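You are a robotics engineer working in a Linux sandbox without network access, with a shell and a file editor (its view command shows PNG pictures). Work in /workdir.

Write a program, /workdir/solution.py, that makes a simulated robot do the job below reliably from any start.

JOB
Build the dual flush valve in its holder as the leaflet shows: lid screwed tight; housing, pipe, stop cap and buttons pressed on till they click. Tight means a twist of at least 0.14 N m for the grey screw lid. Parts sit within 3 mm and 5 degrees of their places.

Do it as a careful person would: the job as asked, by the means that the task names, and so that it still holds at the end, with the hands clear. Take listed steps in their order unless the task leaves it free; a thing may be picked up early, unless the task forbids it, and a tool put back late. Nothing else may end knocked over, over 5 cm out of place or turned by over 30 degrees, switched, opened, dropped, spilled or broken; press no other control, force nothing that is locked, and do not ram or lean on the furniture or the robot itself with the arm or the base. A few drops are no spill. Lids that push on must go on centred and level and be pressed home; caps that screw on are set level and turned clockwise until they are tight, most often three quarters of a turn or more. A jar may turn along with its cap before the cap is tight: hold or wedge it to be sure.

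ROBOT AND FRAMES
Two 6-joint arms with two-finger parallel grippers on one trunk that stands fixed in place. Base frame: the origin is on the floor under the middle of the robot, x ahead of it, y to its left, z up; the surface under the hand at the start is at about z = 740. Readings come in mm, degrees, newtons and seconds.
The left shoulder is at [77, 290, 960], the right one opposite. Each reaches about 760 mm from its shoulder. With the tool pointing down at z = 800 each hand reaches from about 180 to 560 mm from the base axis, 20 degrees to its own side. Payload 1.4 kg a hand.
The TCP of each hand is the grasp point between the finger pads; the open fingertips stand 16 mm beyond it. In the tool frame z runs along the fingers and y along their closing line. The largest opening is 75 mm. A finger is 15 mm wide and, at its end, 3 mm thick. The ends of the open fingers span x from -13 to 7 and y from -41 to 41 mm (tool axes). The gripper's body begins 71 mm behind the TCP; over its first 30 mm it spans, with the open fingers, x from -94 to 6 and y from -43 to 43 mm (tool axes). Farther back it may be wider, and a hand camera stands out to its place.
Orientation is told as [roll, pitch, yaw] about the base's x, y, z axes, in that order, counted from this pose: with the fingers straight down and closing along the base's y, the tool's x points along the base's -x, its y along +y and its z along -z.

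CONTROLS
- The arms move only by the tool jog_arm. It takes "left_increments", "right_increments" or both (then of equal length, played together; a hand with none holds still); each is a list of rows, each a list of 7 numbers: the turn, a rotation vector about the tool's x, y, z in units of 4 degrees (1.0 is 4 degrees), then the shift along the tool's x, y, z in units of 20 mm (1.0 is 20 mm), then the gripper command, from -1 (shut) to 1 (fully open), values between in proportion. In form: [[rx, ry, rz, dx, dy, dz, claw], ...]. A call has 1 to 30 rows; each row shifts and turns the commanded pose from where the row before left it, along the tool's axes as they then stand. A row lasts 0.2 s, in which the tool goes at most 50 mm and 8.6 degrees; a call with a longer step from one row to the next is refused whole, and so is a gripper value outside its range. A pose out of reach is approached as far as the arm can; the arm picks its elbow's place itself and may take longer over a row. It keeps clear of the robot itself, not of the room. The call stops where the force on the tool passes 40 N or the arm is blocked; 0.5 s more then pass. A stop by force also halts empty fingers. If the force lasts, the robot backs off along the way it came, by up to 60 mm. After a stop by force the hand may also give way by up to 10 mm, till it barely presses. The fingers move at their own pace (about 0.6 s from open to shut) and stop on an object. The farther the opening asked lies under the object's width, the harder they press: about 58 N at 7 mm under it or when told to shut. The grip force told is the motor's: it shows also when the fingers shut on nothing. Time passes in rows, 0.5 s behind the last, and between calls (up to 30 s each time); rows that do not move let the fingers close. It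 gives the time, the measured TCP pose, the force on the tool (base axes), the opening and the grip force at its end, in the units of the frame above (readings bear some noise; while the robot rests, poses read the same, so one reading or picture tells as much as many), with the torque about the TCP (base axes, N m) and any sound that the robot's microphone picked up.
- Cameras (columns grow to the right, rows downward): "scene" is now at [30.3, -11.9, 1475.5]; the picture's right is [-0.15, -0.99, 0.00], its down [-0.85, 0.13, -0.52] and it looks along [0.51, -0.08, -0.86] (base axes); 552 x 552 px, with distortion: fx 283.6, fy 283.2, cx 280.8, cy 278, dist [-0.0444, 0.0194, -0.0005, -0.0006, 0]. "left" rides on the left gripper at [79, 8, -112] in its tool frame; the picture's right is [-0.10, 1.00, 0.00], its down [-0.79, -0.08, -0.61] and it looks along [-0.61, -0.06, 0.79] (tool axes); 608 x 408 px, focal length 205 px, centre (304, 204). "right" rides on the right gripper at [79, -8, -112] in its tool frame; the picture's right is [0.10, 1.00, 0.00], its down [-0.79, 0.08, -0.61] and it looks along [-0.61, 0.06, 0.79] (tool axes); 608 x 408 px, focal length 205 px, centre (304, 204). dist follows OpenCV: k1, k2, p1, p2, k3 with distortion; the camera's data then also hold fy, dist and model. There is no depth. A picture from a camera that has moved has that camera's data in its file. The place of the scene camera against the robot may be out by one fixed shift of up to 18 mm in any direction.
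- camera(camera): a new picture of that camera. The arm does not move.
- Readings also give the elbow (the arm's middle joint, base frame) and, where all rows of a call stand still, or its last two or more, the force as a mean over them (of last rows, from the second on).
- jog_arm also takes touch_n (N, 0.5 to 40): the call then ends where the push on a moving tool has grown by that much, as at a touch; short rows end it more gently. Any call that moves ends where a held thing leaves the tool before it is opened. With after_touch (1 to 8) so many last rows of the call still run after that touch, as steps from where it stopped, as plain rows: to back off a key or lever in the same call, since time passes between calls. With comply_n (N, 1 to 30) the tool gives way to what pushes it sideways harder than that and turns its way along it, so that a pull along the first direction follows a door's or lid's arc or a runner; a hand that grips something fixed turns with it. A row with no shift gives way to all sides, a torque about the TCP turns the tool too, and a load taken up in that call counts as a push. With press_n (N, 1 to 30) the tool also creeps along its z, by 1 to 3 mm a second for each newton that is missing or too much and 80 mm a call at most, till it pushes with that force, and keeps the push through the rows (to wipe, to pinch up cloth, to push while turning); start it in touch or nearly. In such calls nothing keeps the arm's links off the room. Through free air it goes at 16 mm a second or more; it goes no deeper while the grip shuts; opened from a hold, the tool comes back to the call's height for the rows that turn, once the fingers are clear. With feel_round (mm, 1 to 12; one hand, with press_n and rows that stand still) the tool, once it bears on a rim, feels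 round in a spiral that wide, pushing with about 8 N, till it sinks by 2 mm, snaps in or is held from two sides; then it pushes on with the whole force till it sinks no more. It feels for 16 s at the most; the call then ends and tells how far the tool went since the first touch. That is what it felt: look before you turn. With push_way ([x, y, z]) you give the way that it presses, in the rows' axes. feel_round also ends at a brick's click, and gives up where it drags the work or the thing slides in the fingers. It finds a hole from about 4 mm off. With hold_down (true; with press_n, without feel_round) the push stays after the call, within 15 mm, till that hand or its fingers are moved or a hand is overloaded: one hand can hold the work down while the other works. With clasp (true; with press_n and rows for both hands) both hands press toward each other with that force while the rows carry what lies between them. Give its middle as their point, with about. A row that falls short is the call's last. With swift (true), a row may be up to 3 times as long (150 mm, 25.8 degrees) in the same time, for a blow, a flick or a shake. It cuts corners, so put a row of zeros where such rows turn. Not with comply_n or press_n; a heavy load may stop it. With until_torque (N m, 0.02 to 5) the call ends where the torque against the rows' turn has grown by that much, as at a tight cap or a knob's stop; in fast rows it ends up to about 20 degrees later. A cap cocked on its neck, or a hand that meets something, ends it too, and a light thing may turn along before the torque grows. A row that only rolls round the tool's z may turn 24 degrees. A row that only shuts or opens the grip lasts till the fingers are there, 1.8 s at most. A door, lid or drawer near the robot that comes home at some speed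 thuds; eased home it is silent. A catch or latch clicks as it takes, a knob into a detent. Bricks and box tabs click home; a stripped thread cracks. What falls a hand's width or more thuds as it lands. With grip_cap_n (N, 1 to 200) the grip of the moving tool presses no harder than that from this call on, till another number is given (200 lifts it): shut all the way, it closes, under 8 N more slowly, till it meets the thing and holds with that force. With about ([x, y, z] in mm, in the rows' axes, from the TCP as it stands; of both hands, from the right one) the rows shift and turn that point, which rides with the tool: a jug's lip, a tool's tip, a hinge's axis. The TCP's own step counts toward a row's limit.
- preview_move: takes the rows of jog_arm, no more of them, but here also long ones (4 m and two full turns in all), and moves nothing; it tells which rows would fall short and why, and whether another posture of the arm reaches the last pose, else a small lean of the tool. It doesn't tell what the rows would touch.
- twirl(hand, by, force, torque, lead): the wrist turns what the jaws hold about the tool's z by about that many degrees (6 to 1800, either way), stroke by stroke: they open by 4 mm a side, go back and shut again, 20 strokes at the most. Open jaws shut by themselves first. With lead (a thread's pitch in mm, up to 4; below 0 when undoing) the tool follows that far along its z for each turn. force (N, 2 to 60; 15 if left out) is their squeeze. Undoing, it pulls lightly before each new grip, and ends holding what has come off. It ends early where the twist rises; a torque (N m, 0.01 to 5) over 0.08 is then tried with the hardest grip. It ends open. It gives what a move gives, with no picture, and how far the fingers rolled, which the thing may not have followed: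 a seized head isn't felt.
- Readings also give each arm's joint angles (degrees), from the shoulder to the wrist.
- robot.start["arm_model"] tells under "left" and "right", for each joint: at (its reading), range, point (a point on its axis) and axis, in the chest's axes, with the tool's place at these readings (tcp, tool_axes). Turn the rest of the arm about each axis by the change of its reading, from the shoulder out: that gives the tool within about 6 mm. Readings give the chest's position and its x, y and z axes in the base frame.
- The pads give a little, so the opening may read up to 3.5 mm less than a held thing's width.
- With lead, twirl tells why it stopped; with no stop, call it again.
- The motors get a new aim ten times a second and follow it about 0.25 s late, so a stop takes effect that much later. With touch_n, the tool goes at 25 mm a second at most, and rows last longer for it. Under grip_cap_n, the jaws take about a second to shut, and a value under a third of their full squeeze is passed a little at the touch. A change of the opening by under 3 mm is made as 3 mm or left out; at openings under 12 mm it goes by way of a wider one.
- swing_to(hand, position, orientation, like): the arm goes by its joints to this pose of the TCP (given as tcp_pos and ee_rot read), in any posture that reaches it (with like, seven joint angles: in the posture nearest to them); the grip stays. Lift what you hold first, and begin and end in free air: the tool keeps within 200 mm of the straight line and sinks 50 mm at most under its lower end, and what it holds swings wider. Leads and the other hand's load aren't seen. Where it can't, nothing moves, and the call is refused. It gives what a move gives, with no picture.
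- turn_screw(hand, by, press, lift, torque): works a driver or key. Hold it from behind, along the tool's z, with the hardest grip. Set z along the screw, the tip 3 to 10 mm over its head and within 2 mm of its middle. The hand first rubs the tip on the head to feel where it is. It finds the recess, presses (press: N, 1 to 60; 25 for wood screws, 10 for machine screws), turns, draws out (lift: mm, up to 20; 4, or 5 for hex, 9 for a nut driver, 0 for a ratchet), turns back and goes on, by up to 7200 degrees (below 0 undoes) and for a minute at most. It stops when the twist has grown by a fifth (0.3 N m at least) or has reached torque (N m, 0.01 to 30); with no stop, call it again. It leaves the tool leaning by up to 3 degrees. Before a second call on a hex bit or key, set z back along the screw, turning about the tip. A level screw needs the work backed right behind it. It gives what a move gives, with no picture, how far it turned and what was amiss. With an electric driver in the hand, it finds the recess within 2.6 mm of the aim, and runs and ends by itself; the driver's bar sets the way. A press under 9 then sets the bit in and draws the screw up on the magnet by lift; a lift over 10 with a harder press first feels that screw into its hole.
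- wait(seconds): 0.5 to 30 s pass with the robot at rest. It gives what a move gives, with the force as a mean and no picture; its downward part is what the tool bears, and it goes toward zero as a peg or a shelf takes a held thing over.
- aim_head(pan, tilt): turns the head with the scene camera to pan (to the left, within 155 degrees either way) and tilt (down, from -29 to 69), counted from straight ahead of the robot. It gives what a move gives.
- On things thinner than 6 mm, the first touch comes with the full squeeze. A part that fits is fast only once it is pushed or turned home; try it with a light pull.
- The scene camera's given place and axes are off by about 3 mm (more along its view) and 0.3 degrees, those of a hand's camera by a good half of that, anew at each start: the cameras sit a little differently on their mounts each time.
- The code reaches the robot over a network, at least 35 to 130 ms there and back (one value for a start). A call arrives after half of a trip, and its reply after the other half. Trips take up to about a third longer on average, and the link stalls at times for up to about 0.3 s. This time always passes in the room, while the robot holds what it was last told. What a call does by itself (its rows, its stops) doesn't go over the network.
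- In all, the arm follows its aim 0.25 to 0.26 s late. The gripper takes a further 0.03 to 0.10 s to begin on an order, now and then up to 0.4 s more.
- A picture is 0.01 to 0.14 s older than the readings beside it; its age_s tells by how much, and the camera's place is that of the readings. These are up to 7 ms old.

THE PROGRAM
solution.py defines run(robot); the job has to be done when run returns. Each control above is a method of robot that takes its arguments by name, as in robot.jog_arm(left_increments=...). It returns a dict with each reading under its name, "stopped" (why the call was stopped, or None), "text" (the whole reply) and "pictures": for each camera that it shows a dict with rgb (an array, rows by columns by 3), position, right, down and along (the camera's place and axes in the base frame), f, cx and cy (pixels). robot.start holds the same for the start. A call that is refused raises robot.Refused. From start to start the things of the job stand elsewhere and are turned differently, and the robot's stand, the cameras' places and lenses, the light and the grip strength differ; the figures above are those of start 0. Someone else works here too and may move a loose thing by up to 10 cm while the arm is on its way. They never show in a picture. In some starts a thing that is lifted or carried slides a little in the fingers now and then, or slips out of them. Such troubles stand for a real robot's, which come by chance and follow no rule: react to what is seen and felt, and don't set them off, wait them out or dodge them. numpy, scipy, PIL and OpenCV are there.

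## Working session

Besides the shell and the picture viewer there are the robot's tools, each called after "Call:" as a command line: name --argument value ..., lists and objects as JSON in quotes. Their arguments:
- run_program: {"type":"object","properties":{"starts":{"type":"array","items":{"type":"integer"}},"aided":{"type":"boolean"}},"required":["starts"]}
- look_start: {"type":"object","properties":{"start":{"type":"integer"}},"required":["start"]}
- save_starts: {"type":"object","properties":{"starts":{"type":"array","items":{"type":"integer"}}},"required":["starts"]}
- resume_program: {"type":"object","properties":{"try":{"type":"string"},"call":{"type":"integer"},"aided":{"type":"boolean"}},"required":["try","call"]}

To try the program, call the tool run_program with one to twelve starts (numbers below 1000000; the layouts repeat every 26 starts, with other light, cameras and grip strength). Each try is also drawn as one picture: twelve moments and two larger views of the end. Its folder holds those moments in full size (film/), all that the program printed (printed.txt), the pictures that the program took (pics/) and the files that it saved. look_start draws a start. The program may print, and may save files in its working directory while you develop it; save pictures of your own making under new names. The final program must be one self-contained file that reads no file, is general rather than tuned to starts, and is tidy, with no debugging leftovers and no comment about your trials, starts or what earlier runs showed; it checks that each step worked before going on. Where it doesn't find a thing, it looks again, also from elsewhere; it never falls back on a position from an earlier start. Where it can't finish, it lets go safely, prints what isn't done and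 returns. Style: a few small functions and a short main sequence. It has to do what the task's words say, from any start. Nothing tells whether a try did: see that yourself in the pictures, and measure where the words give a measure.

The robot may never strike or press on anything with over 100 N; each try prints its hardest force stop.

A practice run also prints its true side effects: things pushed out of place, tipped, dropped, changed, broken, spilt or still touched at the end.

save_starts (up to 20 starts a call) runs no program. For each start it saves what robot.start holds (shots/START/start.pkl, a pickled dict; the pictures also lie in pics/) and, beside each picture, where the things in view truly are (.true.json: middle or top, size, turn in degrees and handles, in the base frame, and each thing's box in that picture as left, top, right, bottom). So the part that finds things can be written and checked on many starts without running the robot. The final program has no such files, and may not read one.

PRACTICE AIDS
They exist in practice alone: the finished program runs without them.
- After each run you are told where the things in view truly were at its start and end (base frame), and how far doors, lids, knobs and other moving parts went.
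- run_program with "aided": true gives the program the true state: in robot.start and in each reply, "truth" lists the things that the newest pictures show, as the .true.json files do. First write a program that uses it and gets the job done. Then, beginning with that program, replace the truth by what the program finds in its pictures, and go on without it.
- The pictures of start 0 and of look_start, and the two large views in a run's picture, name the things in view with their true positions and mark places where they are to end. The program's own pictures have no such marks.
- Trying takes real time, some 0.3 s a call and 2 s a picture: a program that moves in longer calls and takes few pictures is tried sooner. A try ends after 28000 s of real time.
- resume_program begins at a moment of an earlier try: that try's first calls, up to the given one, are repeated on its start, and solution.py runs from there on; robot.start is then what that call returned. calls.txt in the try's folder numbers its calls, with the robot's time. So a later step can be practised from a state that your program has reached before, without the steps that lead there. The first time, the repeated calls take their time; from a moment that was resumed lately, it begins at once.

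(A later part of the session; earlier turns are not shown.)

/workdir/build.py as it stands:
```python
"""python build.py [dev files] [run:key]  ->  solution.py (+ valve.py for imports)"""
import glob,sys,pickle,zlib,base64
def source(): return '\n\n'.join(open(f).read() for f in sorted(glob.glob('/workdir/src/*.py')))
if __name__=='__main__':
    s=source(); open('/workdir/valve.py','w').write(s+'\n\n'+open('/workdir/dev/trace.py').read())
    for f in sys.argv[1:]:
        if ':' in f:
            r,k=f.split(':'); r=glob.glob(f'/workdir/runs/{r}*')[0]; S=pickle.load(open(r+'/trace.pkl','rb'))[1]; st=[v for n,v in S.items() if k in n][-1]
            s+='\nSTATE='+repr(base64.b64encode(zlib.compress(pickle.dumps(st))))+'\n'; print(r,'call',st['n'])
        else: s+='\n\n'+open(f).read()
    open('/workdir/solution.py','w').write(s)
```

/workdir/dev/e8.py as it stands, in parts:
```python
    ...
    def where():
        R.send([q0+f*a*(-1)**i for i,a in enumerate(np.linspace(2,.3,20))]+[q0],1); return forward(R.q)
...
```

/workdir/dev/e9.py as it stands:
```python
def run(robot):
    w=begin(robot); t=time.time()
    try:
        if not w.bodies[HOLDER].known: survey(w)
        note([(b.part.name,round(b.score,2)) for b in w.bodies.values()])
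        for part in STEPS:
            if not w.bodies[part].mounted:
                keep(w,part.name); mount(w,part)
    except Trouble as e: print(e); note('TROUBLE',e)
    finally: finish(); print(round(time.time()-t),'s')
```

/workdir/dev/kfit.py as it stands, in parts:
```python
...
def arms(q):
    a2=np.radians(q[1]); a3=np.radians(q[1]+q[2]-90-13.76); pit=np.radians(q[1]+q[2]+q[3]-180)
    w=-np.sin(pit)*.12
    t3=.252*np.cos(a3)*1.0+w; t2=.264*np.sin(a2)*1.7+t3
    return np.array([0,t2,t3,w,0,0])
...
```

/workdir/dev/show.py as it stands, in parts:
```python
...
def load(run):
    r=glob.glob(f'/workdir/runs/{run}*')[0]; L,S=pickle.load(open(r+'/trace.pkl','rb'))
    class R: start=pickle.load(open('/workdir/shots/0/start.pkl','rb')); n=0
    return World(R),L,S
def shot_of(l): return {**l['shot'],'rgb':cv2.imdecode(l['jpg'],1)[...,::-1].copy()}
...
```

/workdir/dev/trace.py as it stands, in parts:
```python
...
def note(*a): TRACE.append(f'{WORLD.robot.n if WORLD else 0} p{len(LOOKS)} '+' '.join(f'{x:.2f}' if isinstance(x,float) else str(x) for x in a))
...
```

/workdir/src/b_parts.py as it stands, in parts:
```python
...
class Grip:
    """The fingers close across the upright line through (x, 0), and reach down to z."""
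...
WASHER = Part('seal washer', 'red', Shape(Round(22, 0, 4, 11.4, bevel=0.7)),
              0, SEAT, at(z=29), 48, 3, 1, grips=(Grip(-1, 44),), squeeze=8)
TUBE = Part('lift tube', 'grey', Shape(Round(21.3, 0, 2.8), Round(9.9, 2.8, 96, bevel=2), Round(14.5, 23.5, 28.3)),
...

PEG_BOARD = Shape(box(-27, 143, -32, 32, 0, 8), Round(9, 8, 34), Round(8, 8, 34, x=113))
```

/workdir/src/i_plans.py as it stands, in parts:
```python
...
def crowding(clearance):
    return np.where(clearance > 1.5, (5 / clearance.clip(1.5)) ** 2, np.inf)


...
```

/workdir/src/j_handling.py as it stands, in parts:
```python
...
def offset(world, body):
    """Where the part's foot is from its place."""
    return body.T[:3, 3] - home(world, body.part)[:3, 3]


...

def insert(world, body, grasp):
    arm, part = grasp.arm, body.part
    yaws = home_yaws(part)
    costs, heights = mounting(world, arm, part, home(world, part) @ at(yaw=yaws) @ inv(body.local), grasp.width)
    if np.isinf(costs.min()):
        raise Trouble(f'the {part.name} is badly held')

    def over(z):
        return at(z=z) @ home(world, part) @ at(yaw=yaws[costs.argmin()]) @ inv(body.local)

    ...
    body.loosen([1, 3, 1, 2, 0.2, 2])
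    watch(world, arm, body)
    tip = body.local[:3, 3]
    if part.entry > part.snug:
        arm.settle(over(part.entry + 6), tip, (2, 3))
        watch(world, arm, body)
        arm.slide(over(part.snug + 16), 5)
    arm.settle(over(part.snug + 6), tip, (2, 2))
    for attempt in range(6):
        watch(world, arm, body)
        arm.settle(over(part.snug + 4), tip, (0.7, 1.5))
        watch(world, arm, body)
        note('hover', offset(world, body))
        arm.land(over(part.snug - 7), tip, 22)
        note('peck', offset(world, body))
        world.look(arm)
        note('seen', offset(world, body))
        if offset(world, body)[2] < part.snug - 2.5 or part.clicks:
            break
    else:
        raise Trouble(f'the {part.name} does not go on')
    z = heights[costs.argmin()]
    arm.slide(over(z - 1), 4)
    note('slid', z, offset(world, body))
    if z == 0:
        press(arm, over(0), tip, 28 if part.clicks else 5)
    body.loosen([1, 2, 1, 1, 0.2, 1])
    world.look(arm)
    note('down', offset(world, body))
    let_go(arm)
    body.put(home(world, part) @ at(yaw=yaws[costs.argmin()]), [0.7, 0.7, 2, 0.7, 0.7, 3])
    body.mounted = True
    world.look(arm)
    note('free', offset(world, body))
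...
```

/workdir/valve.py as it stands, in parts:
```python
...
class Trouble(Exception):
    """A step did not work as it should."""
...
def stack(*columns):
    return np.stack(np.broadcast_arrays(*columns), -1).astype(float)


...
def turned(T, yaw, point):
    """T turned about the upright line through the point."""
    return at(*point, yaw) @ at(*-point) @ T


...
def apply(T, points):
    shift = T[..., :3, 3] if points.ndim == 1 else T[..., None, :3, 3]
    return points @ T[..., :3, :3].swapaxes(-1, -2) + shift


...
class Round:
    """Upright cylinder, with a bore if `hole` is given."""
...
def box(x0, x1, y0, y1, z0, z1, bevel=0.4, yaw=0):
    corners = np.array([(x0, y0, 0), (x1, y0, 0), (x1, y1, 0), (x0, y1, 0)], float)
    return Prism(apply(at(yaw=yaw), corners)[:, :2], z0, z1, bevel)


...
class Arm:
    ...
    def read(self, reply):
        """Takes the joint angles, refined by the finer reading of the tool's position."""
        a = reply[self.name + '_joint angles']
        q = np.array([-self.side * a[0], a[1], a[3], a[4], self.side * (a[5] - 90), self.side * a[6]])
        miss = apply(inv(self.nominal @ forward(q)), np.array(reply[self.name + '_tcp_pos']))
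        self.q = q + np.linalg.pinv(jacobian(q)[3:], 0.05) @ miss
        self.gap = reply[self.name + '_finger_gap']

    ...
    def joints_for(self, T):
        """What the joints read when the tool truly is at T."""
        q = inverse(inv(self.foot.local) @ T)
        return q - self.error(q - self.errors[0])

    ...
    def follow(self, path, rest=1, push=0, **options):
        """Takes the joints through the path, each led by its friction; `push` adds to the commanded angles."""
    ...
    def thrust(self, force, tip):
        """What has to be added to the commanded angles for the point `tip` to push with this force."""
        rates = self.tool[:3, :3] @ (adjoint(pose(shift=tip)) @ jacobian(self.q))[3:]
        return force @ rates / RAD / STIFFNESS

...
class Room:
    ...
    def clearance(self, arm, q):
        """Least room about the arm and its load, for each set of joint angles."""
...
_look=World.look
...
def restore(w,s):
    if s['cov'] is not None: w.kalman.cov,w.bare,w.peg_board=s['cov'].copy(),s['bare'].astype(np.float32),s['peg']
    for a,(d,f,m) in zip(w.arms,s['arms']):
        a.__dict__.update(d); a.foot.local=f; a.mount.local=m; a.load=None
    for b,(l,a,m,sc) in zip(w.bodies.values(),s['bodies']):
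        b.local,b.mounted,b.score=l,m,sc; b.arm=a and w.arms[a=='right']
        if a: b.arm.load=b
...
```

```bash
cd /workdir && cut -c1-170 runs/015_start0/trace.txt | head -70
```

```text
20 p10 [('holder', np.float64(0.87)), ('valve seat', np.float64(0.81)), ('seal washer', np.float64(1.02)), ('lift tube', np.float64(0.88)), ('blue float', np.float64(0.97
20 p10 == state valve seat
20 p10 plan valve seat left tilt 18 [ 0.   0.  53.7] False
22 p11    look valve seat 0.80 base 0.79 gap 24.00 err [-6.5  2.5 -0.7] true [490.0, 115.0, 798.0] 0
24 p12    look valve seat 0.83 base 0.74 gap 24.00 err [-6.6  2.5 -0.8] true [490.0, 115.0, 798.0] 0
26 p13    look valve seat 0.83 base 0.73 gap 24.00 err [-6.6  2.5 -0.8] true [490.0, 115.0, 798.0] 0
29 p14    look valve seat 0.81 base 0.77 gap 7.00 err [-6.1  2.3 -0.7] true [487.0, 117.0, 828.0] 0
31 p15    look valve seat 0.85 base 0.63 gap 7.00 err [-6.9  2.7 -0.6] true [448.0, -50.0, 840.0] 1
34 p16    look valve seat 0.85 base 0.62 gap 7.00 err [-7.5  2.7 -0.2] true [447.0, -54.0, 828.0] 1
37 p17    look valve seat 0.85 base 0.59 gap 7.00 err [-7.8  2.3 -0.8] true [448.0, -54.0, 826.0] 0
37 p17 hover [ 0.9 -0.6 19.9]
38 p17 peck [-0.2 -0.4 13.1]
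39 p18    look valve seat 0.79 base 0.63 gap 7.00 err [-7.9  2.6 -0.9] true [448.0, -54.0, 819.0] 0
39 p18 seen [ 0.4 -0.2 12.7]
40 p18 slid 0.00 [ 0.8 -0.  11.1]
41 p18 pressed 5 [0.1 0.5 9.9] []
43 p19    look valve seat 0.82 base 0.62 gap 7.00 err [-7.3  1.8 -0.7] true [447.0, -53.0, 817.0] 0
43 p19 down [ 0.6 -0.7 10.9]
45 p20    look valve seat 0.81 base 0.62 gap 17.00 err [-7.6  2.  -0.3] true [447.0, -53.0, 806.0] 0
45 p20 free [-0.3  0.3  0.3]
47 p21    look valve seat 0.85 base 0.65 gap 17.00 err [-7.6  2.1 -0.3] true [447.0, -53.0, 806.0] 0
47 p21 after [-0.3  0.3  0.3]
47 p21 == state seal washer
47 p21 plan seal washer right tilt 40 [0.  0.  7.8] False
52 p22    look seal washer 0.74 base 0.68 gap 60.20 err [-7.7  0.1  0.5] true [459.0, -197.0, 758.0] 0
54 p23    look seal washer 0.82 base 0.76 gap 60.20 err [-7.4  0.2  0.4] true [459.0, -197.0, 758.0] 0
56 p24    look seal washer 0.82 base 0.54 gap 60.20 err [-7.3  0.4  0.3] true [459.0, -197.0, 758.0] 0
59 p25    look seal washer 0.66 base None gap 39.70 err [-6.6  0.7  0.3] true [457.0, -197.0, 793.0] 0
61 p26    look seal washer 0.82 base 0.59 gap 39.70 err [-6.5  1.5 -0.7] true [444.0, -48.0, 849.0] 0
63 p27    look seal washer 0.87 base 0.83 gap 39.70 err [-8.1  3.  -0.5] true [446.0, -50.0, 834.0] 1
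67 p28    look seal washer 0.78 base 0.79 gap 42.60 err [-7.3  3.  -1.3] true [448.0, -51.0, 790.0] 1
71 p29    look seal washer 0.79 base 0.82 gap 42.60 err [-7.2  2.8 -0.9] true [446.0, -51.0, 787.0] 0
71 p29 hover [-1.1  0.1  6.9]
72 p29 peck [ 0.3 -0.2  1.9]
73 p30    look seal washer 0.79 base 0.82 gap 42.90 err [-7.8  2.9 -1.1] true [448.0, -52.0, 783.0] 1
73 p30 seen [ 0.4 -0.7  2.7]
74 p31    look seal washer 0.77 base 0.82 gap 42.90 err [-7.7  2.8 -1. ] true [448.0, -52.0, 783.0] 1
80 p32    look seal washer 0.74 base 0.85 gap 42.90 err [-7.8  2.8 -0.3] true [449.0, -51.0, 787.0] 1
80 p32 hover [1.4 0.1 7.5]
81 p32 peck [ 0.2 -0.1  2.6]
82 p33    look seal washer 0.84 base 0.81 gap 42.90 err [-7.8  2.6 -1.1] true [448.0, -52.0, 783.0] 1
82 p33 seen [ 0.3 -1.   2.8]
83 p34    look seal washer 0.82 base 0.81 gap 42.90 err [-7.9  2.6 -1.1] true [448.0, -52.0, 783.0] 1
86 p35    look seal washer 0.75 base 0.77 gap 42.90 err [-7.1  2.6 -0.4] true [447.0, -50.0, 786.0] 1
86 p35 hover [0.1 0.9 6.5]
87 p35 peck [0.1 0.8 2.4]
88 p36    look seal washer 0.82 base 0.84 gap 42.90 err [-7.4  2.2 -1.1] true [447.0, -50.0, 783.0] 1
88 p36 seen [-0.2  0.5  2.8]
89 p37    look seal washer 0.85 base 0.84 gap 42.90 err [-7.4  2.2 -1.1] true [447.0, -50.0, 783.0] 1
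92 p38    look seal washer 0.74 base 0.81 gap 42.90 err [-7.   2.4 -0.4] true [447.0, -51.0, 787.0] 0
92 p38 hover [ 0.2 -0.3  7.5]
93 p38 peck [1.5 0.  2.4]
94 p39    look seal washer 0.86 base 0.80 gap 42.90 err [-7.8  2.2 -1. ] true [449.0, -51.0, 783.0] 1
94 p39 seen [ 1.4 -0.4  2.8]
95 p40    look seal washer 0.89 base 0.79 gap 42.90 err [-7.8  2.2 -1. ] true [449.0, -51.0, 783.0] 1
99 p41    look seal washer 0.75 base 0.80 gap 42.90 err [-7.1  2.7 -0.3] true [446.0, -51.0, 786.0] 1
99 p41 hover [-0.9  0.   6.6]
100 p41 peck [0.9 0.2 2.5]
101 p42    look seal washer 0.88 base 0.81 gap 42.90 err [-7.6  2.5 -1. ] true [448.0, -51.0, 783.0] 1
101 p42 seen [ 0.6 -0.2  2.9]
102 p43    look seal washer 0.86 base 0.82 gap 42.90 err [-7.6  2.4 -1. ] true [448.0, -51.0, 783.0] 1
105 p44    look seal washer 0.80 base 0.81 gap 42.90 err [-7.9  2.7 -1.3] true [448.0, -51.0, 788.0] 1
105 p44 hover [0.3 0.1 7.6]
106 p44 peck [1.5 0.4 2.6]
107 p45    look seal washer 0.89 base 0.79 gap 42.90 err [-7.6  2.3 -1. ] true [449.0, -51.0, 783.0] 1
107 p45 seen [ 1.6 -0.4  2.9]
107 p45 TROUBLE the seal washer does not go on
```

```bash
cd /workdir && python dev/show.py 015 18 24 25 30 -z -r
```

```text
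(no output)
```

View /workdir/v/a.png

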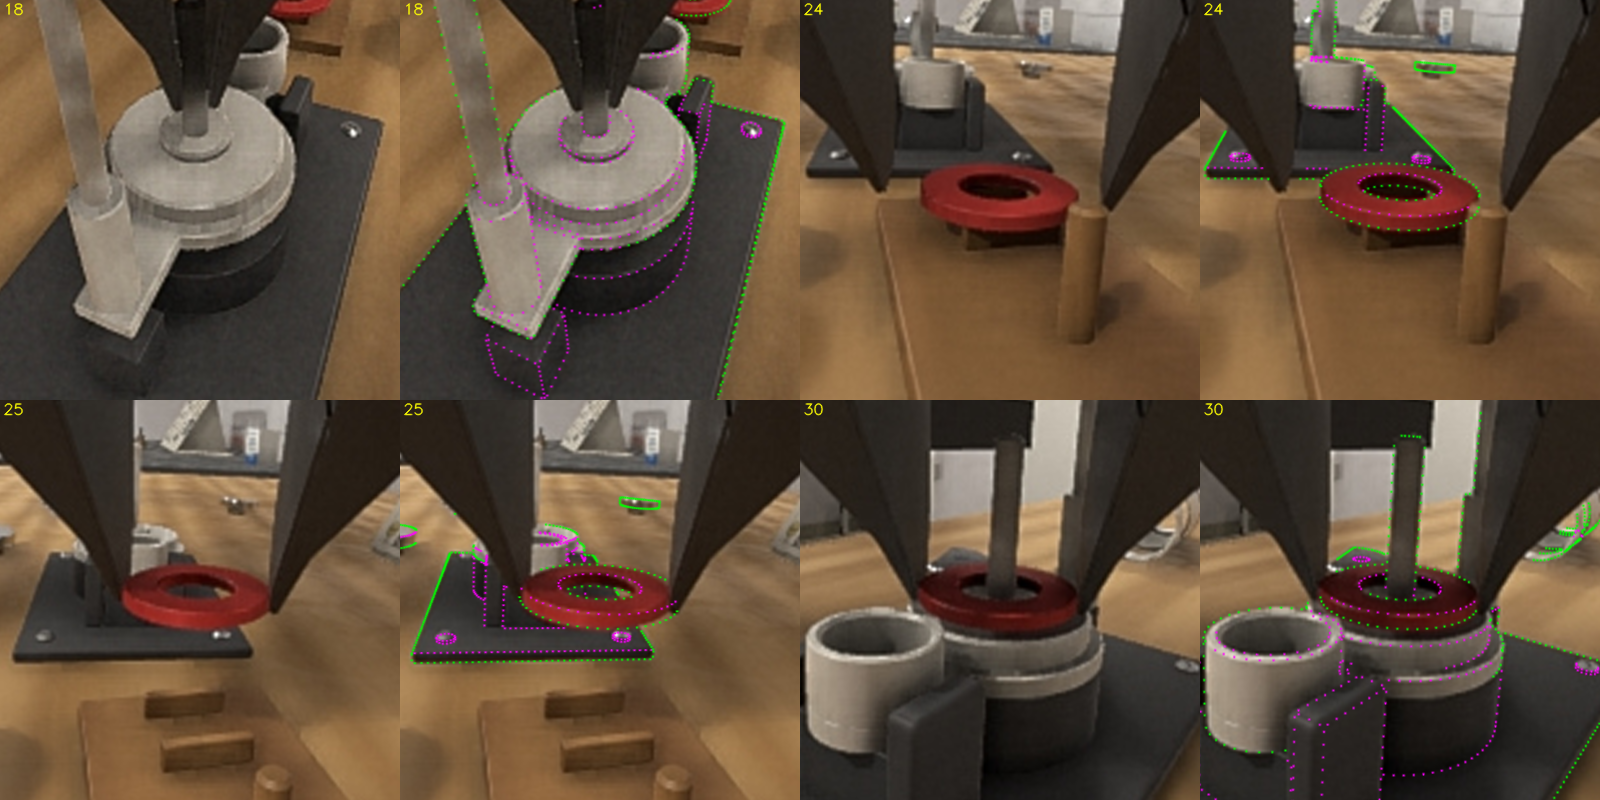

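```bash
cd /workdir && python - <<'E'
s=open('src/b_parts.py').read()
s=s.replace("Round(9, 8, 34), Round(8, 8, 34, x=113))","box(-14, 14, -14, 14, 8, 16), Round(5, 8, 34, x=57), Round(8, 8, 34, x=113))")
s=s.replace("48, 3, 1, grips=(Grip(-1, 44),), squeeze=8)","48, 3, 0, grips=(Grip(-1, 44),), squeeze=2)")
open('src/b_parts.py','w').write(s)
s=open('src/j_handling.py').read()
s=s.replace('''def insert(world''','''def wiggle(arm, T, tip, force, sway):
    """Pushes down at T while pushing sideways, round and round, and twisting to and fro."""
    count = np.arange(26)
    swell = np.interp(count, [0, 18, 23, 25], [0.2, 1, 1, 0])
    forces = stack(sway * swell * np.cos(count), sway * swell * np.sin(count), -force * np.minimum(count / 3, 1))
    path = turned(T, 3 * swell * np.sin(0.7 * count), apply(T, tip))
    return arm.follow(arm.joints_for(path), push=arm.thrust(forces, tip))


def insert(world''')
s=s.replace("for attempt in range(6):","for attempt in range(3):")
s=s.replace('''part.clicks:
            break
    else:
        raise Trouble(f'the {part.name} does not go on')
''','''part.clicks:
            break
        wiggle(arm, over(part.snug - 2), tip, 2, 1.5)
        note('wiggled', offset(world, body))
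        if offset(world, body)[2] < part.snug - 2.5:
            break
''')
s=s.replace('''    if z == 0:
''','''    if offset(world, body)[2] > z + 2:
        wiggle(arm, over(z), tip, 3, 2)
        note('wiggled', offset(world, body))
    if z == 0:
''')
open('src/j_handling.py','w').write(s)
s=open('dev/e9.py').read().replace("round(b.score,2))","round(float(b.score),2))")
open('dev/e9.py','w').write(s)
E
python build.py dev/trace.py dev/e9.py 015:washer
```

```text
/workdir/runs/015_start0 call 47
```

Call:
resume_program --try "015_start0" --call 47 --aided true

```text
start 0: the program ran to its end; ended at 148 s after 12 calls; force stops 0; side effects: valve seal is still touched; picture: runs/016_start0/film.png
truly, at the start (base frame, mm): valve seat middle [490.0, 115.0, 798.0], turned -4.0 degrees; red seal washer middle [459.0, -197.0, 758.0], turned -84.0 degrees; grey lift tube middle [555.0, -251.0, 788.0], turned 42.0 degrees; blue float middle [376.0, -215.0, 755.0], turned 30.0 degrees; steel ring weight middle [309.0, -414.0, 744.0], turned -40.0 degrees; green float middle [310.0, -197.0, 754.0], turned 138.0 degrees; white valve housing middle [398.0, 234.0, 768.0], turned 95.0 degrees; black overflow pipe middle [470.0, -309.0, 808.0], turned -84.0 degrees; yellow stop cap middle [320.0, -279.0, 747.0], turned -55.0 degrees; grey screw lid middle [333.0, -87.0, 751.0], turned 86.0 degrees; large flush button middle [359.0, 47.0, 748.0], turned -158.0 degrees; small flush button middle [581.0, 237.0, 748.0], turned -117.0 degrees; peg board middle [465.0, -254.0, 757.0], turned -84.0 degrees
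truly, at the end (base frame, mm): valve seat middle [447.0, -53.0, 806.0], turned -89.0 degrees; red seal washer middle [457.0, -197.0, 793.0], turned -83.0 degrees; grey lift tube middle [555.0, -251.0, 788.0], turned 42.0 degrees; blue float middle [376.0, -215.0, 755.0], turned 30.0 degrees; steel ring weight middle [309.0, -414.0, 744.0], turned -40.0 degrees; green float middle [310.0, -197.0, 754.0], turned 138.0 degrees; white valve housing middle [398.0, 234.0, 768.0], turned 95.0 degrees; black overflow pipe middle [470.0, -309.0, 808.0], turned -84.0 degrees; yellow stop cap middle [320.0, -279.0, 747.0], turned -55.0 degrees; grey screw lid middle [333.0, -87.0, 751.0], turned 86.0 degrees; large flush button middle [359.0, 47.0, 748.0], turned -158.0 degrees; small flush button middle [581.0, 237.0, 748.0], turned -117.0 degrees; peg board middle [465.0, -254.0, 757.0], turned -84.0 degrees; valve leaflet middle [762.0, -131.0, 873.0], turned -88.0 degrees
the seal washer is badly held
20 s
```

```bash
cd /workdir && cut -c1-170 runs/016_start0/trace.txt | tail -8;  python dev/show.py 016 3 4 -z -r
```

```text
47 p0 [('holder', 0.87), ('valve seat', 0.81), ('seal washer', 1.02), ('lift tube', 0.88), ('blue float', 0.97), ('ring weight', 0.85), ('housing', 0.82), ('green float',
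47 p0 == state seal washer
47 p0 plan seal washer right tilt 40 [0.  0.  7.8] False
52 p1    look seal washer 0.82 base 0.68 gap 60.20 err [-7.7 -0.1  0.5] true [459.0, -197.0, 758.0] 0
54 p2    look seal washer 0.79 base 0.66 gap 60.20 err [-7.5  0.   0.4] true [459.0, -197.0, 758.0] 0
56 p3    look seal washer 0.72 base 0.46 gap 60.20 err [-7.3  0.2  0.3] true [459.0, -197.0, 758.0] 0
59 p4    look seal washer 0.82 base None gap 42.20 err [-7.6  0.6  0.3] true [457.0, -197.0, 793.0] 0
59 p4 TROUBLE the seal washer is badly held
```

View /workdir/v/a.png

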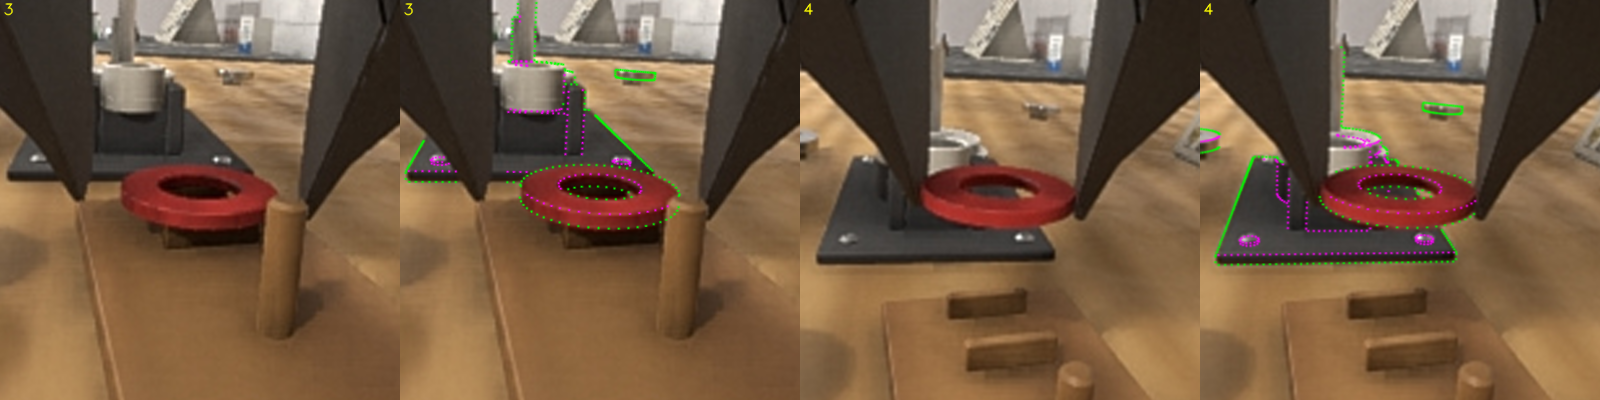

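```bash
cd /workdir && python - <<'E'
s=open('src/b_parts.py').read()
s=s.replace("48, 3, 0, grips=(Grip(-1, 44),), squeeze=2)","48, 3, 2, grips=(Grip(-1.5, 43),), squeeze=2)")
open('src/b_parts.py','w').write(s)
s=open('src/i_plans.py').read()
s=s.replace("np.where(clearance > 1.5, (5 / clearance.clip(1.5)) ** 2, np.inf)","np.where(clearance > -1.5, 16 * np.exp(-clearance.clip(-2) / 2.2), np.inf)")
open('src/i_plans.py','w').write(s)
E
python build.py dev/trace.py dev/e9.py 015:washer
```

```text
/workdir/runs/015_start0 call 47
```

Call:
resume_program --try "015_start0" --call 47 --aided true

```text
start 0: the program ran to its end; ended at 838 s after 346 calls; force stops 0; side effects: none; picture: runs/017_start0/film.png
truly, at the start (base frame, mm): valve seat middle [490.0, 115.0, 798.0], turned -4.0 degrees; red seal washer middle [459.0, -197.0, 758.0], turned -84.0 degrees; grey lift tube middle [555.0, -251.0, 788.0], turned 42.0 degrees; blue float middle [376.0, -215.0, 755.0], turned 30.0 degrees; steel ring weight middle [309.0, -414.0, 744.0], turned -40.0 degrees; green float middle [310.0, -197.0, 754.0], turned 138.0 degrees; white valve housing middle [398.0, 234.0, 768.0], turned 95.0 degrees; black overflow pipe middle [470.0, -309.0, 808.0], turned -84.0 degrees; yellow stop cap middle [320.0, -279.0, 747.0], turned -55.0 degrees; grey screw lid middle [333.0, -87.0, 751.0], turned 86.0 degrees; large flush button middle [359.0, 47.0, 748.0], turned -158.0 degrees; small flush button middle [581.0, 237.0, 748.0], turned -117.0 degrees; peg board middle [465.0, -254.0, 757.0], turned -84.0 degrees
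truly, at the end (base frame, mm): valve seat middle [447.0, -53.0, 806.0], turned -89.0 degrees; grey lift tube middle [447.0, -50.0, 830.0], turned 55.0 degrees; green float middle [446.0, -2.0, 820.0], turned 136.0 degrees; white valve housing middle [447.0, -50.0, 828.0], turned 90.0 degrees; black overflow pipe middle [447.0, -97.0, 831.0], turned -9.0 degrees; yellow stop cap middle [446.0, -2.0, 862.0], turned 124.0 degrees; grey screw lid middle [447.0, -50.0, 892.0], turned 135.0 degrees; large flush button middle [359.0, 47.0, 748.0], turned -158.0 degrees; small flush button middle [260.0, -21.0, 748.0], turned -180.0 degrees; peg board middle [465.0, -255.0, 757.0], turned -84.0 degrees
the small button is not where it was
919 s
```

```bash
cd /workdir && grep -v "   look" runs/017_start0/trace.txt | cut -c1-150 | tail -n +2; tail -4 runs/017_start0/trace.txt
```

```text
47 p0 == state seal washer
47 p0 plan seal washer right tilt 10 [ 0.  -0.   5.5] False
70 p8 hover [-0.   0.8  7.3]
71 p8 peck [-0.8  1.2  1.6]
72 p9 seen [-0.9  1.1  1.8]
73 p9 wiggled [-1.6 -0.4  1.7]
77 p11 hover [0.1 0.4 8.4]
78 p11 peck [2.2 1.  2.3]
79 p12 seen [2.4 0.9 2.4]
80 p12 wiggled [2.4 0.2 2.2]
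86 p14 hover [ 0.7 -0.5  7.8]
87 p14 peck [0.  1.  2.1]
88 p15 seen [-0.1  1.   2.4]
89 p15 wiggled [-0.1  0.4  2.3]
90 p15 slid 2.00 [ 0.4 -0.3  2.6]
91 p16 down [-0.1  0.9  2.5]
93 p17 free [0.3 0.8 0.8]
95 p18 after [-0.7  1.9  1.8]
95 p18 == state lift tube
95 p18 plan lift tube right tilt 18 [ 0.   0.  52.7] False
113 p25 hover [ 0.2 -0.1 47.7]
114 p25 peck [ 2.2  1.1 42.8]
115 p26 seen [ 1.7  1.  42.7]
116 p26 wiggled [-3.4 -1.6 35.2]
117 p26 slid 0.00 [0.6 1.1 3.6]
118 p26 wiggled [ 0.8 -0.6  0.3]
119 p26 pressed 5 [ 0.7 -0.3 -0.1] []
121 p27 down [ 0.8 -0.2  0.6]
123 p28 free [ 0.6 -0.3  1. ]
125 p29 after [ 0.7 -0.1  1.1]
125 p29 == state blue float
125 p29 plan blue float right tilt 10 [ 0.  0. 17.] False
141 p36 hover [ 0.2  0.2 72. ]
142 p36 peck [ 0.7  0.9 61.9]
143 p37 seen [ 0.6  0.9 61.7]
144 p37 slid 0.00 [-0.   1.   4.2]
145 p37 wiggled [-1.5  1.5 -1.4]
146 p37 pressed 5 [-0.7  0.5 -1.8] []
148 p38 down [ 0.   0.8 -1.7]
150 p39 free [ 0.3 -0.1 -0.8]
152 p40 after [ 0.3  0.1 -0.6]
152 p40 == state ring weight
152 p40 plan ring weight right tilt 10 [-0.  0.  9.] False
172 p47 hover [-0.2  0.9 42.4]
173 p47 peck [ 1.4  1.5 32.5]
174 p48 seen [ 1.1  1.5 31.9]
175 p48 slid 10.00 [-0.   1.1  9.9]
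176 p49 down [ 0.3  0.8 10.4]
178 p50 free [-0.1  0.1  0.6]
180 p51 after [-0.   0.2  0.5]
180 p51 == state housing
180 p51 plan housing left tilt 47 [ 0.   0.  80.8] False
205 p59 hover [-0.5  0.  10.4]
206 p59 peck [0.4 0.2 1.9]
207 p60 seen [0.5 0.5 2.2]
208 p60 slid 0.00 [0.3 0.3 2.2]
209 p60 wiggled [-1.1 -0.1  1.5]
210 p60    said ['heard: snap']
210 p60 pressed 28 [-6.8  7.2 -8.7] ['heard: snap']
212 p61 down [0.2 1.7 0.7]
214 p62 free [ 0. -0. -0.]
216 p63 after [-0.2  0.6 -0.3]
216 p63 == state green float
216 p63 plan green float left tilt 32 [ 0.   0.  19.6] False
238 p70 hover [-0.6 -0.2 64.3]
239 p70 peck [ 0.5  0.  52.8]
240 p71 seen [ 0.2  0.1 52.7]
241 p71 slid 0.00 [ 0.2 -0.7  1.3]
242 p71 pressed 5 [-0.4  0.3  0.7] []
244 p72 down [0.  0.3 1.4]
246 p73 free [-0.9  0.4  1.2]
248 p74 after [-1.2  0.4  1.1]
248 p74 == state stop cap
248 p74 plan stop cap right tilt 18 [ 0.   0.  10.7] False
266 p81 hover [-0.1  0.4 12.3]
267 p81 peck [-0.4  0.4  3.9]
268 p82 seen [-0.3  0.3  3.9]
269 p82 slid 0.00 [-0.5  0.2  0.1]
270 p82    said ['heard: snap']
270 p82 pressed 28 [ -4.6  -1.4 -12.4] ['heard: snap']
272 p83 down [-0.   0.9 -2.3]
274 p84 free [ 0.  0. -0.]
276 p85 after [0. 0. 0.]
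276 p85 == state overflow pipe
276 p85 plan overflow pipe right tilt 25 [ 0.   0.  83.2] False
294 p92 hover [-0.7  0.9 19.8]
295 p92 peck [ 0.  -0.3  9.3]
296 p93 seen [ 0.1  0.  10.1]
297 p93 slid 0.00 [ 1.3 -0.1  2.5]
298 p93 wiggled [-0.3 -0.7  2.1]
299 p93    said ['heard: snap']
299 p93 pressed 28 [-6.4 -4.6 -7.7] ['heard: snap']
301 p94 down [-0.4 -0.5  1.1]
302 p94    said ["right hand out of reach, approached as far as the arm can: row 1 (row 1: the arm can't take that pose from this posture; short by 0.
303 p95 free [-0.6  0.3  2.3]
305 p96 after [-0.7  0.4  2.1]
305 p96 == state screw lid
305 p96 plan screw lid right tilt 18 [ 0.   0.  11.7] False
344 p103 hover [-4.1 -2.2 11.4]
345 p103 peck [ 1.9  1.  11.3]
346 p104 seen [ 2.9  0.7 12.2]
347 p104 wiggled [0.4 1.1 7. ]
348 p104 slid 0.00 [0.2 2.3 6.8]
349 p104 wiggled [-0.2  2.1  5.9]
350 p104 pressed 5 [0.1 2.5 5.7] []
352 p105 down [0.3 1.8 5.9]
353 p105    said ["right hand out of reach, approached as far as the arm can: row 1 (row 1: the arm can't take that pose from this posture; short by 0
354 p106 free [0.2 0.4 7.2]
356 p107 after [0.2 0.4 7.1]
356 p107 == state small button
356 p107 plan small button left tilt 18 [15.2  0.  14.2] [265. -15.]
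374 p112 plan small button right tilt 32 [15.2  0.  15.1] False
393 p115 TROUBLE the small button is not where it was
377 p113    look small button 0.77 base None gap 33.60 err [-6.1  4.4  4. ] true [256.0, -18.0, 748.0] 0
385 p114    look small button 0.67 base None gap 33.60 err [-7.9  3.9  3.8] true [258.0, -17.0, 748.0] 0
393 p115    look small button 0.11 base None gap 33.60 err [-9.9  7.9  3.8] true [260.0, -21.0, 748.0] 0
393 p115 TROUBLE the small button is not where it was
```

```bash
cd /workdir && grep "said" runs/017_start0/trace.txt | tail -2; grep -A14 "plan screw lid" runs/017_start0/trace.txt | cut -c1-130; grep "look" runs/017_start0/trace.txt | sed -n '110,115p';  python dev/show.py 017 18 29 63 76 85 96 102 107 109 112 114 115 -z
```

```text
302 p94    said ["right hand out of reach, approached as far as the arm can: row 1 (row 1: the arm can't take that pose from this posture; short by 0.0 mm and 3.0 degrees)"]
353 p105    said ["right hand out of reach, approached as far as the arm can: row 1 (row 1: the arm can't take that pose from this posture; short by 0.0 mm and 4.0 degrees)"]
305 p96 plan screw lid right tilt 18 [ 0.   0.  11.7] False
307 p97    look screw lid 0.79 base None gap 73.00 err [-6.9  2.2  0.5] true [333.0, -87.0, 751.0] 0
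315 p98    look screw lid 0.80 base None gap 73.00 err [-7.1  2.3  0.5] true [333.0, -87.0, 751.0] 0
323 p99    look screw lid 0.79 base None gap 73.00 err [-7.1  2.3  0.5] true [333.0, -87.0, 751.0] 0
326 p100    look screw lid 0.82 base None gap 56.60 err [-7.   2.2  0.4] true [335.0, -83.0, 791.0] 2
328 p101    look screw lid 0.71 base 0.59 gap 56.60 err [-6.1  1.6 -1.2] true [438.0, -53.0, 929.0] 2
336 p102    look screw lid 0.73 base 0.65 gap 56.60 err [-7.1  2.  -1.6] true [442.0, -55.0, 897.0] 0
344 p103    look screw lid 0.72 base 0.68 gap 56.60 err [-7.1  1.8 -2.1] true [443.0, -53.0, 897.0] 0
344 p103 hover [-4.1 -2.2 11.4]
345 p103 peck [ 1.9  1.  11.3]
346 p104    look screw lid 0.73 base 0.17 gap 56.60 err [-6.3  1.6 -1.3] true [449.0, -50.0, 897.0] 2
346 p104 seen [ 2.9  0.7 12.2]
347 p104 wiggled [0.4 1.1 7. ]
348 p104 slid 0.00 [0.2 2.3 6.8]
349 p104 wiggled [-0.2  2.1  5.9]
363 p110    look small button 0.96 base None gap 33.90 err [-4.  0.  4.] true [581.0, 237.0, 748.0] 0
366 p111    look small button 0.64 base None gap 16.60 err [-3.6 -0.3  4.1] true [579.0, 238.0, 779.0] 1
370 p112    look small button 0.75 base None gap 16.60 err [-6.   3.8  3.9] true [252.0, -14.0, 779.0] 1
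377 p113    look small button 0.77 base None gap 33.60 err [-6.1  4.4  4. ] true [256.0, -18.0, 748.0] 0
385 p114    look small button 0.67 base None gap 33.60 err [-7.9  3.9  3.8] true [258.0, -17.0, 748.0] 0
393 p115    look small button 0.11 base None gap 33.60 err [-9.9  7.9  3.8] true [260.0, -21.0, 748.0] 0
```

View /workdir/v/a.png

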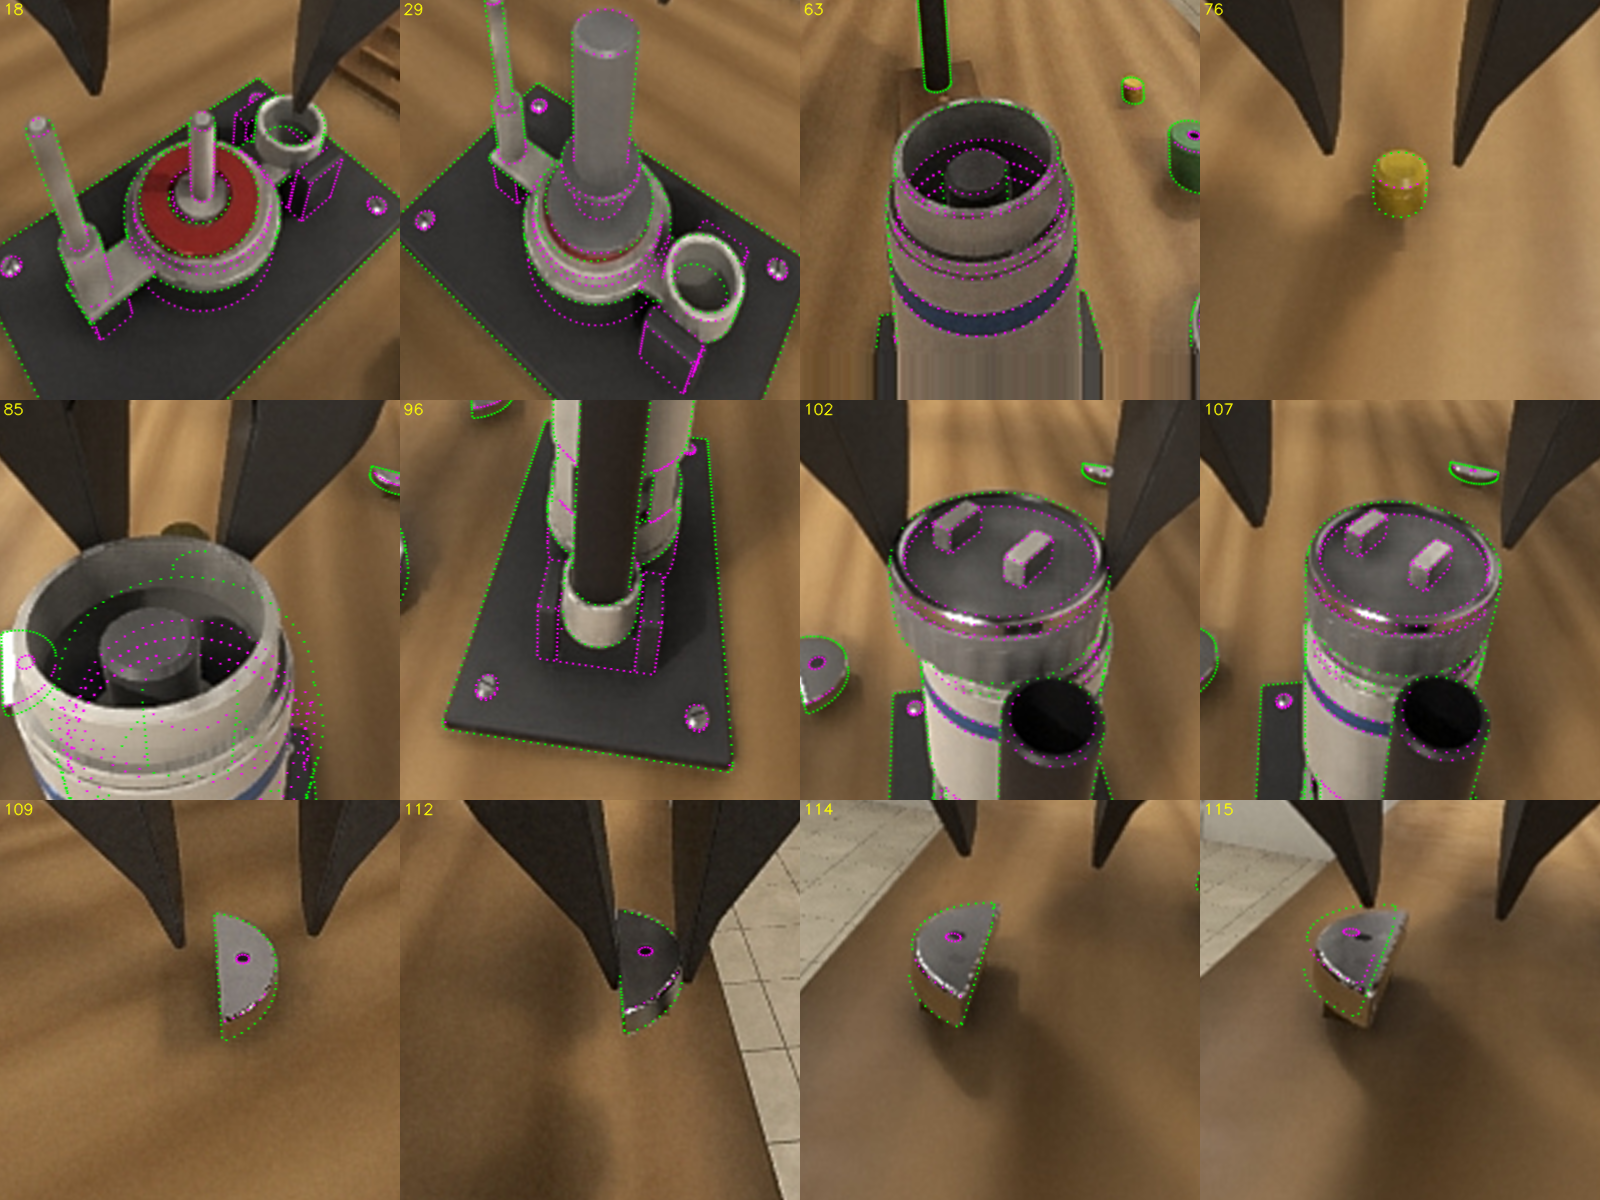

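```bash
cd /workdir && cat > /tmp/b.py <<'E'
import sys; sys.path.insert(0,'/workdir')
from dev.show import *
w,L,S=load('017')
for i in list(range(81,104))+[105,106,113]:
    l=L[i-1]; d=l['state']['arms'][l['arm']=='right'][0]; print(i,l['state']['n'],l['arm'][0],d['q'],d['aim']-d['q'],d['sag'])
import cProfile,pstats
restore(w,S['overflow pipe']); l=L[91]; restore(w,l['state']); a=w.arms[1]
class R:
    n=0; last={'pictures':{'right':shot_of(l)}}
    def camera(s,camera): return s.last
w.robot=R()
p=cProfile.Profile(); p.enable(); valve._look(w,a); p.disable(); pstats.Stats(p).sort_stats('cumtime').print_stats(14)
E
python /tmp/b.py | cut -c1-150 | grep -v '^$'
```

```text
81 266 r [38.3 45.1 60.7 59.8 12.8 52.8] [ 0.3  1.1 -0.7  0.6 -0.4  0.5] [ 0.1 -0.3  0.  -0.1  0.   0. ]
82 268 r [38.3 45.2 62.5 58.  12.9 52.8] [ 0.3  1.4  0.4 -0.6 -0.6  0.5] [ 0.1 -0.3  0.  -0.1  0.   0. ]
83 272 r [38.4 45.9 62.8 57.3 12.9 52.8] [ 0.3  3.4  1.9 -0.2 -0.6  0.6] [ 0.1 -0.3  0.  -0.1  0.   0. ]
84 274 r [38.4 47.7 64.4 56.8 12.5 52.9] [ 0.3  1.6  0.3  0.3 -0.2  0.5] [ 0.1 -0.3  0.  -0.1  0.   0. ]
85 276 r [38.4 47.2 59.  63.5 12.1 53.2] [ 0.3 -1.9 -0.7  0.1 -0.1  0.3] [ 0.1 -0.3  0.  -0.1  0.   0. ]
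86 278 r [ -2.4  17.7 109.4  25.7   6.7  18.3] [-0.   1.  -1.3 -0.1 -0.4 -0.6] [ 0.1 -0.3  0.  -0.1  0.   0. ]
87 280 r [ -2.3  19.7 110.8  22.4   6.7  18.1] [ 0.2  0.9  0.8 -0.7 -0.4 -0.5] [ 0.1 -0.4  0.2 -0.2  0.1  0. ]
88 282 r [ -2.3  21.2 113.1  18.4   7.2  18.3] [ 0.5  1.1  0.7 -0.7 -0.8 -0.7] [ 0.2 -0.3  0.1 -0.2 -0.1 -0.1]
89 285 r [ -2.1  17.5 108.9  26.4   6.7  17.8] [ 0.4 -1.5 -0.6  0.2 -0.6 -0.4] [ 0.2 -0.3  0.1 -0.2 -0.1 -0.1]
90 287 r [24.5 29.3 85.3 51.4 22.7 65.1] [ 0.3  1.  -0.9  0.7  0.7  0.3] [ 0.2 -0.3  0.1 -0.2 -0.1 -0.1]
91 290 r [23.2 29.1 89.5 46.5 25.3 65.9] [ 0.4  1.4 -1.4  1.  -0.7  0.5] [ 0.1 -0.  -0.6  0.3 -0.1  0.1]
92 294 r [23.2 29.4 89.4 46.6 25.4 66. ] [ 0.4  1.1 -1.1  0.5 -0.8  0.4] [ 0.1 -0.3 -0.5  0.  -0.2 -0.1]
93 296 r [23.3 30.  91.  44.3 24.9 65.8] [ 0.3  1.2 -1.2  0.7 -0.4  0.6] [ 0.1 -0.3 -0.5  0.  -0.2 -0.1]
94 301 r [23.  32.3 89.5 45.  24.8 66. ] [-0.1  2.4  1.4 -0.9 -0.9  0.4] [ 0.1 -0.3 -0.5  0.  -0.2 -0.1]
95 303 r [23.1 32.1 89.4 45.1 24.9 66. ] [-0.2  2.6  1.5 -0.9 -0.9  0.4] [ 0.1 -0.3 -0.5  0.  -0.2 -0.1]
96 305 r [22.7 26.2 89.3 47.9 25.7 66.3] [ 0.2  2.2 -6.7  5.7 -0.4  0.2] [ 0.1 -0.3 -0.5  0.  -0.2 -0.1]
97 307 r [ 40.3  19.8 127.9   9.2  -4.4 -12.7] [ 0.2  1.5 -3.9  5.4 -0.6 -0.3] [ 0.1 -0.3 -0.5  0.  -0.2 -0.1]
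98 315 r [ 40.2  23.1 125.2   8.9  -4.2 -12.3] [ 0.5  1.6 -2.3  4.6 -0.9 -0.5] [ 0.1  0.2 -2.8  3.  -0.2  0.1]
99 323 r [ 40.6  26.4 126.    5.1  -4.5 -12.3] [ 0.3  1.1 -1.7  4.4 -0.5 -0.5] [ 0.1 -0.2 -2.4  3.  -0.1 -0. ]
100 326 r [ 40.5  19.1 125.5  10.5  -4.7 -12.4] [ 0.4 -0.1 -4.2  5.7 -0.5 -0.5] [ 0.1 -0.2 -2.4  3.  -0.1 -0. ]
101 328 r [33.2 30.9 73.4 55.8 12.9 42.7] [-0.1  5.7 -8.1  6.2  0.1  0.6] [ 0.1 -0.2 -2.4  3.  -0.1 -0. ]
102 336 r [32.5 34.2 75.3 52.9 13.7 43.3] [-0.1  5.4 -5.4  4.   0.8  0.5] [ 0.1  3.  -3.   3.   0.2  0. ]
103 344 r [32.6 34.3 75.4 52.4 13.7 43.3] [-0.1  5.6 -5.5  4.4  0.7  0.4] [ 0.2  3.  -3.   3.   0.1 -0. ]
105 352 r [32.9 34.5 76.5 49.8 14.2 42.7] [ 0.6  5.6 -3.3  4.4 -0.7  0.5] [ 0.2  3.  -3.   3.   0.1 -0. ]
106 354 r [32.8 34.4 76.3 49.9 14.1 42.6] [ 0.6  5.7 -3.1  4.3 -0.6  0.6] [ 0.2  3.  -3.   3.   0.1 -0. ]
113 377 r [ 52.3  19.2 137.8 -10.   18.6  35.9] [-0.7 -0.7 -4.4 12.5  2.2  1.4] [ 0.2  3.  -3.   3.   0.1 -0. ]
         319725 function calls (304083 primitive calls) in 1.943 seconds
   Ordered by: cumulative time
   List reduced from 303 to 14 due to restriction <14>
   ncalls  tottime  percall  cumtime  percall filename:lineno(function)
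        1    0.000    0.000    1.943    1.943 /workdir/valve.py:1003(look)
       13    0.001    0.000    1.592    0.122 /workdir/valve.py:916(track)
       12    0.010    0.001    1.288    0.107 /workdir/valve.py:840(fit)
        6    0.001    0.000    0.837    0.139 /workdir/valve.py:818(search)
       12    0.000    0.000    0.795    0.066 /workdir/valve.py:811(coloured)
        6    0.055    0.009    0.794    0.132 /workdir/valve.py:231(cloud)
        6    0.039    0.006    0.618    0.103 /workdir/valve.py:227(distance)
     9130    0.528    0.000    0.528    0.000 {method 'reduce' of 'numpy.ufunc' objects}
       30    0.011    0.000    0.352    0.012 /workdir/valve.py:787(edges)
        1    0.000    0.000    0.336    0.336 /workdir/valve.py:912(shoot)
       14    0.092    0.007    0.331    0.024 /workdir/valve.py:202(sideways)
        1    0.000    0.000    0.311    0.311 /workdir/valve.py:741(__init__)
     3220    0.004    0.000    0.301    0.000 /workdir/valve.py:26(length)
```

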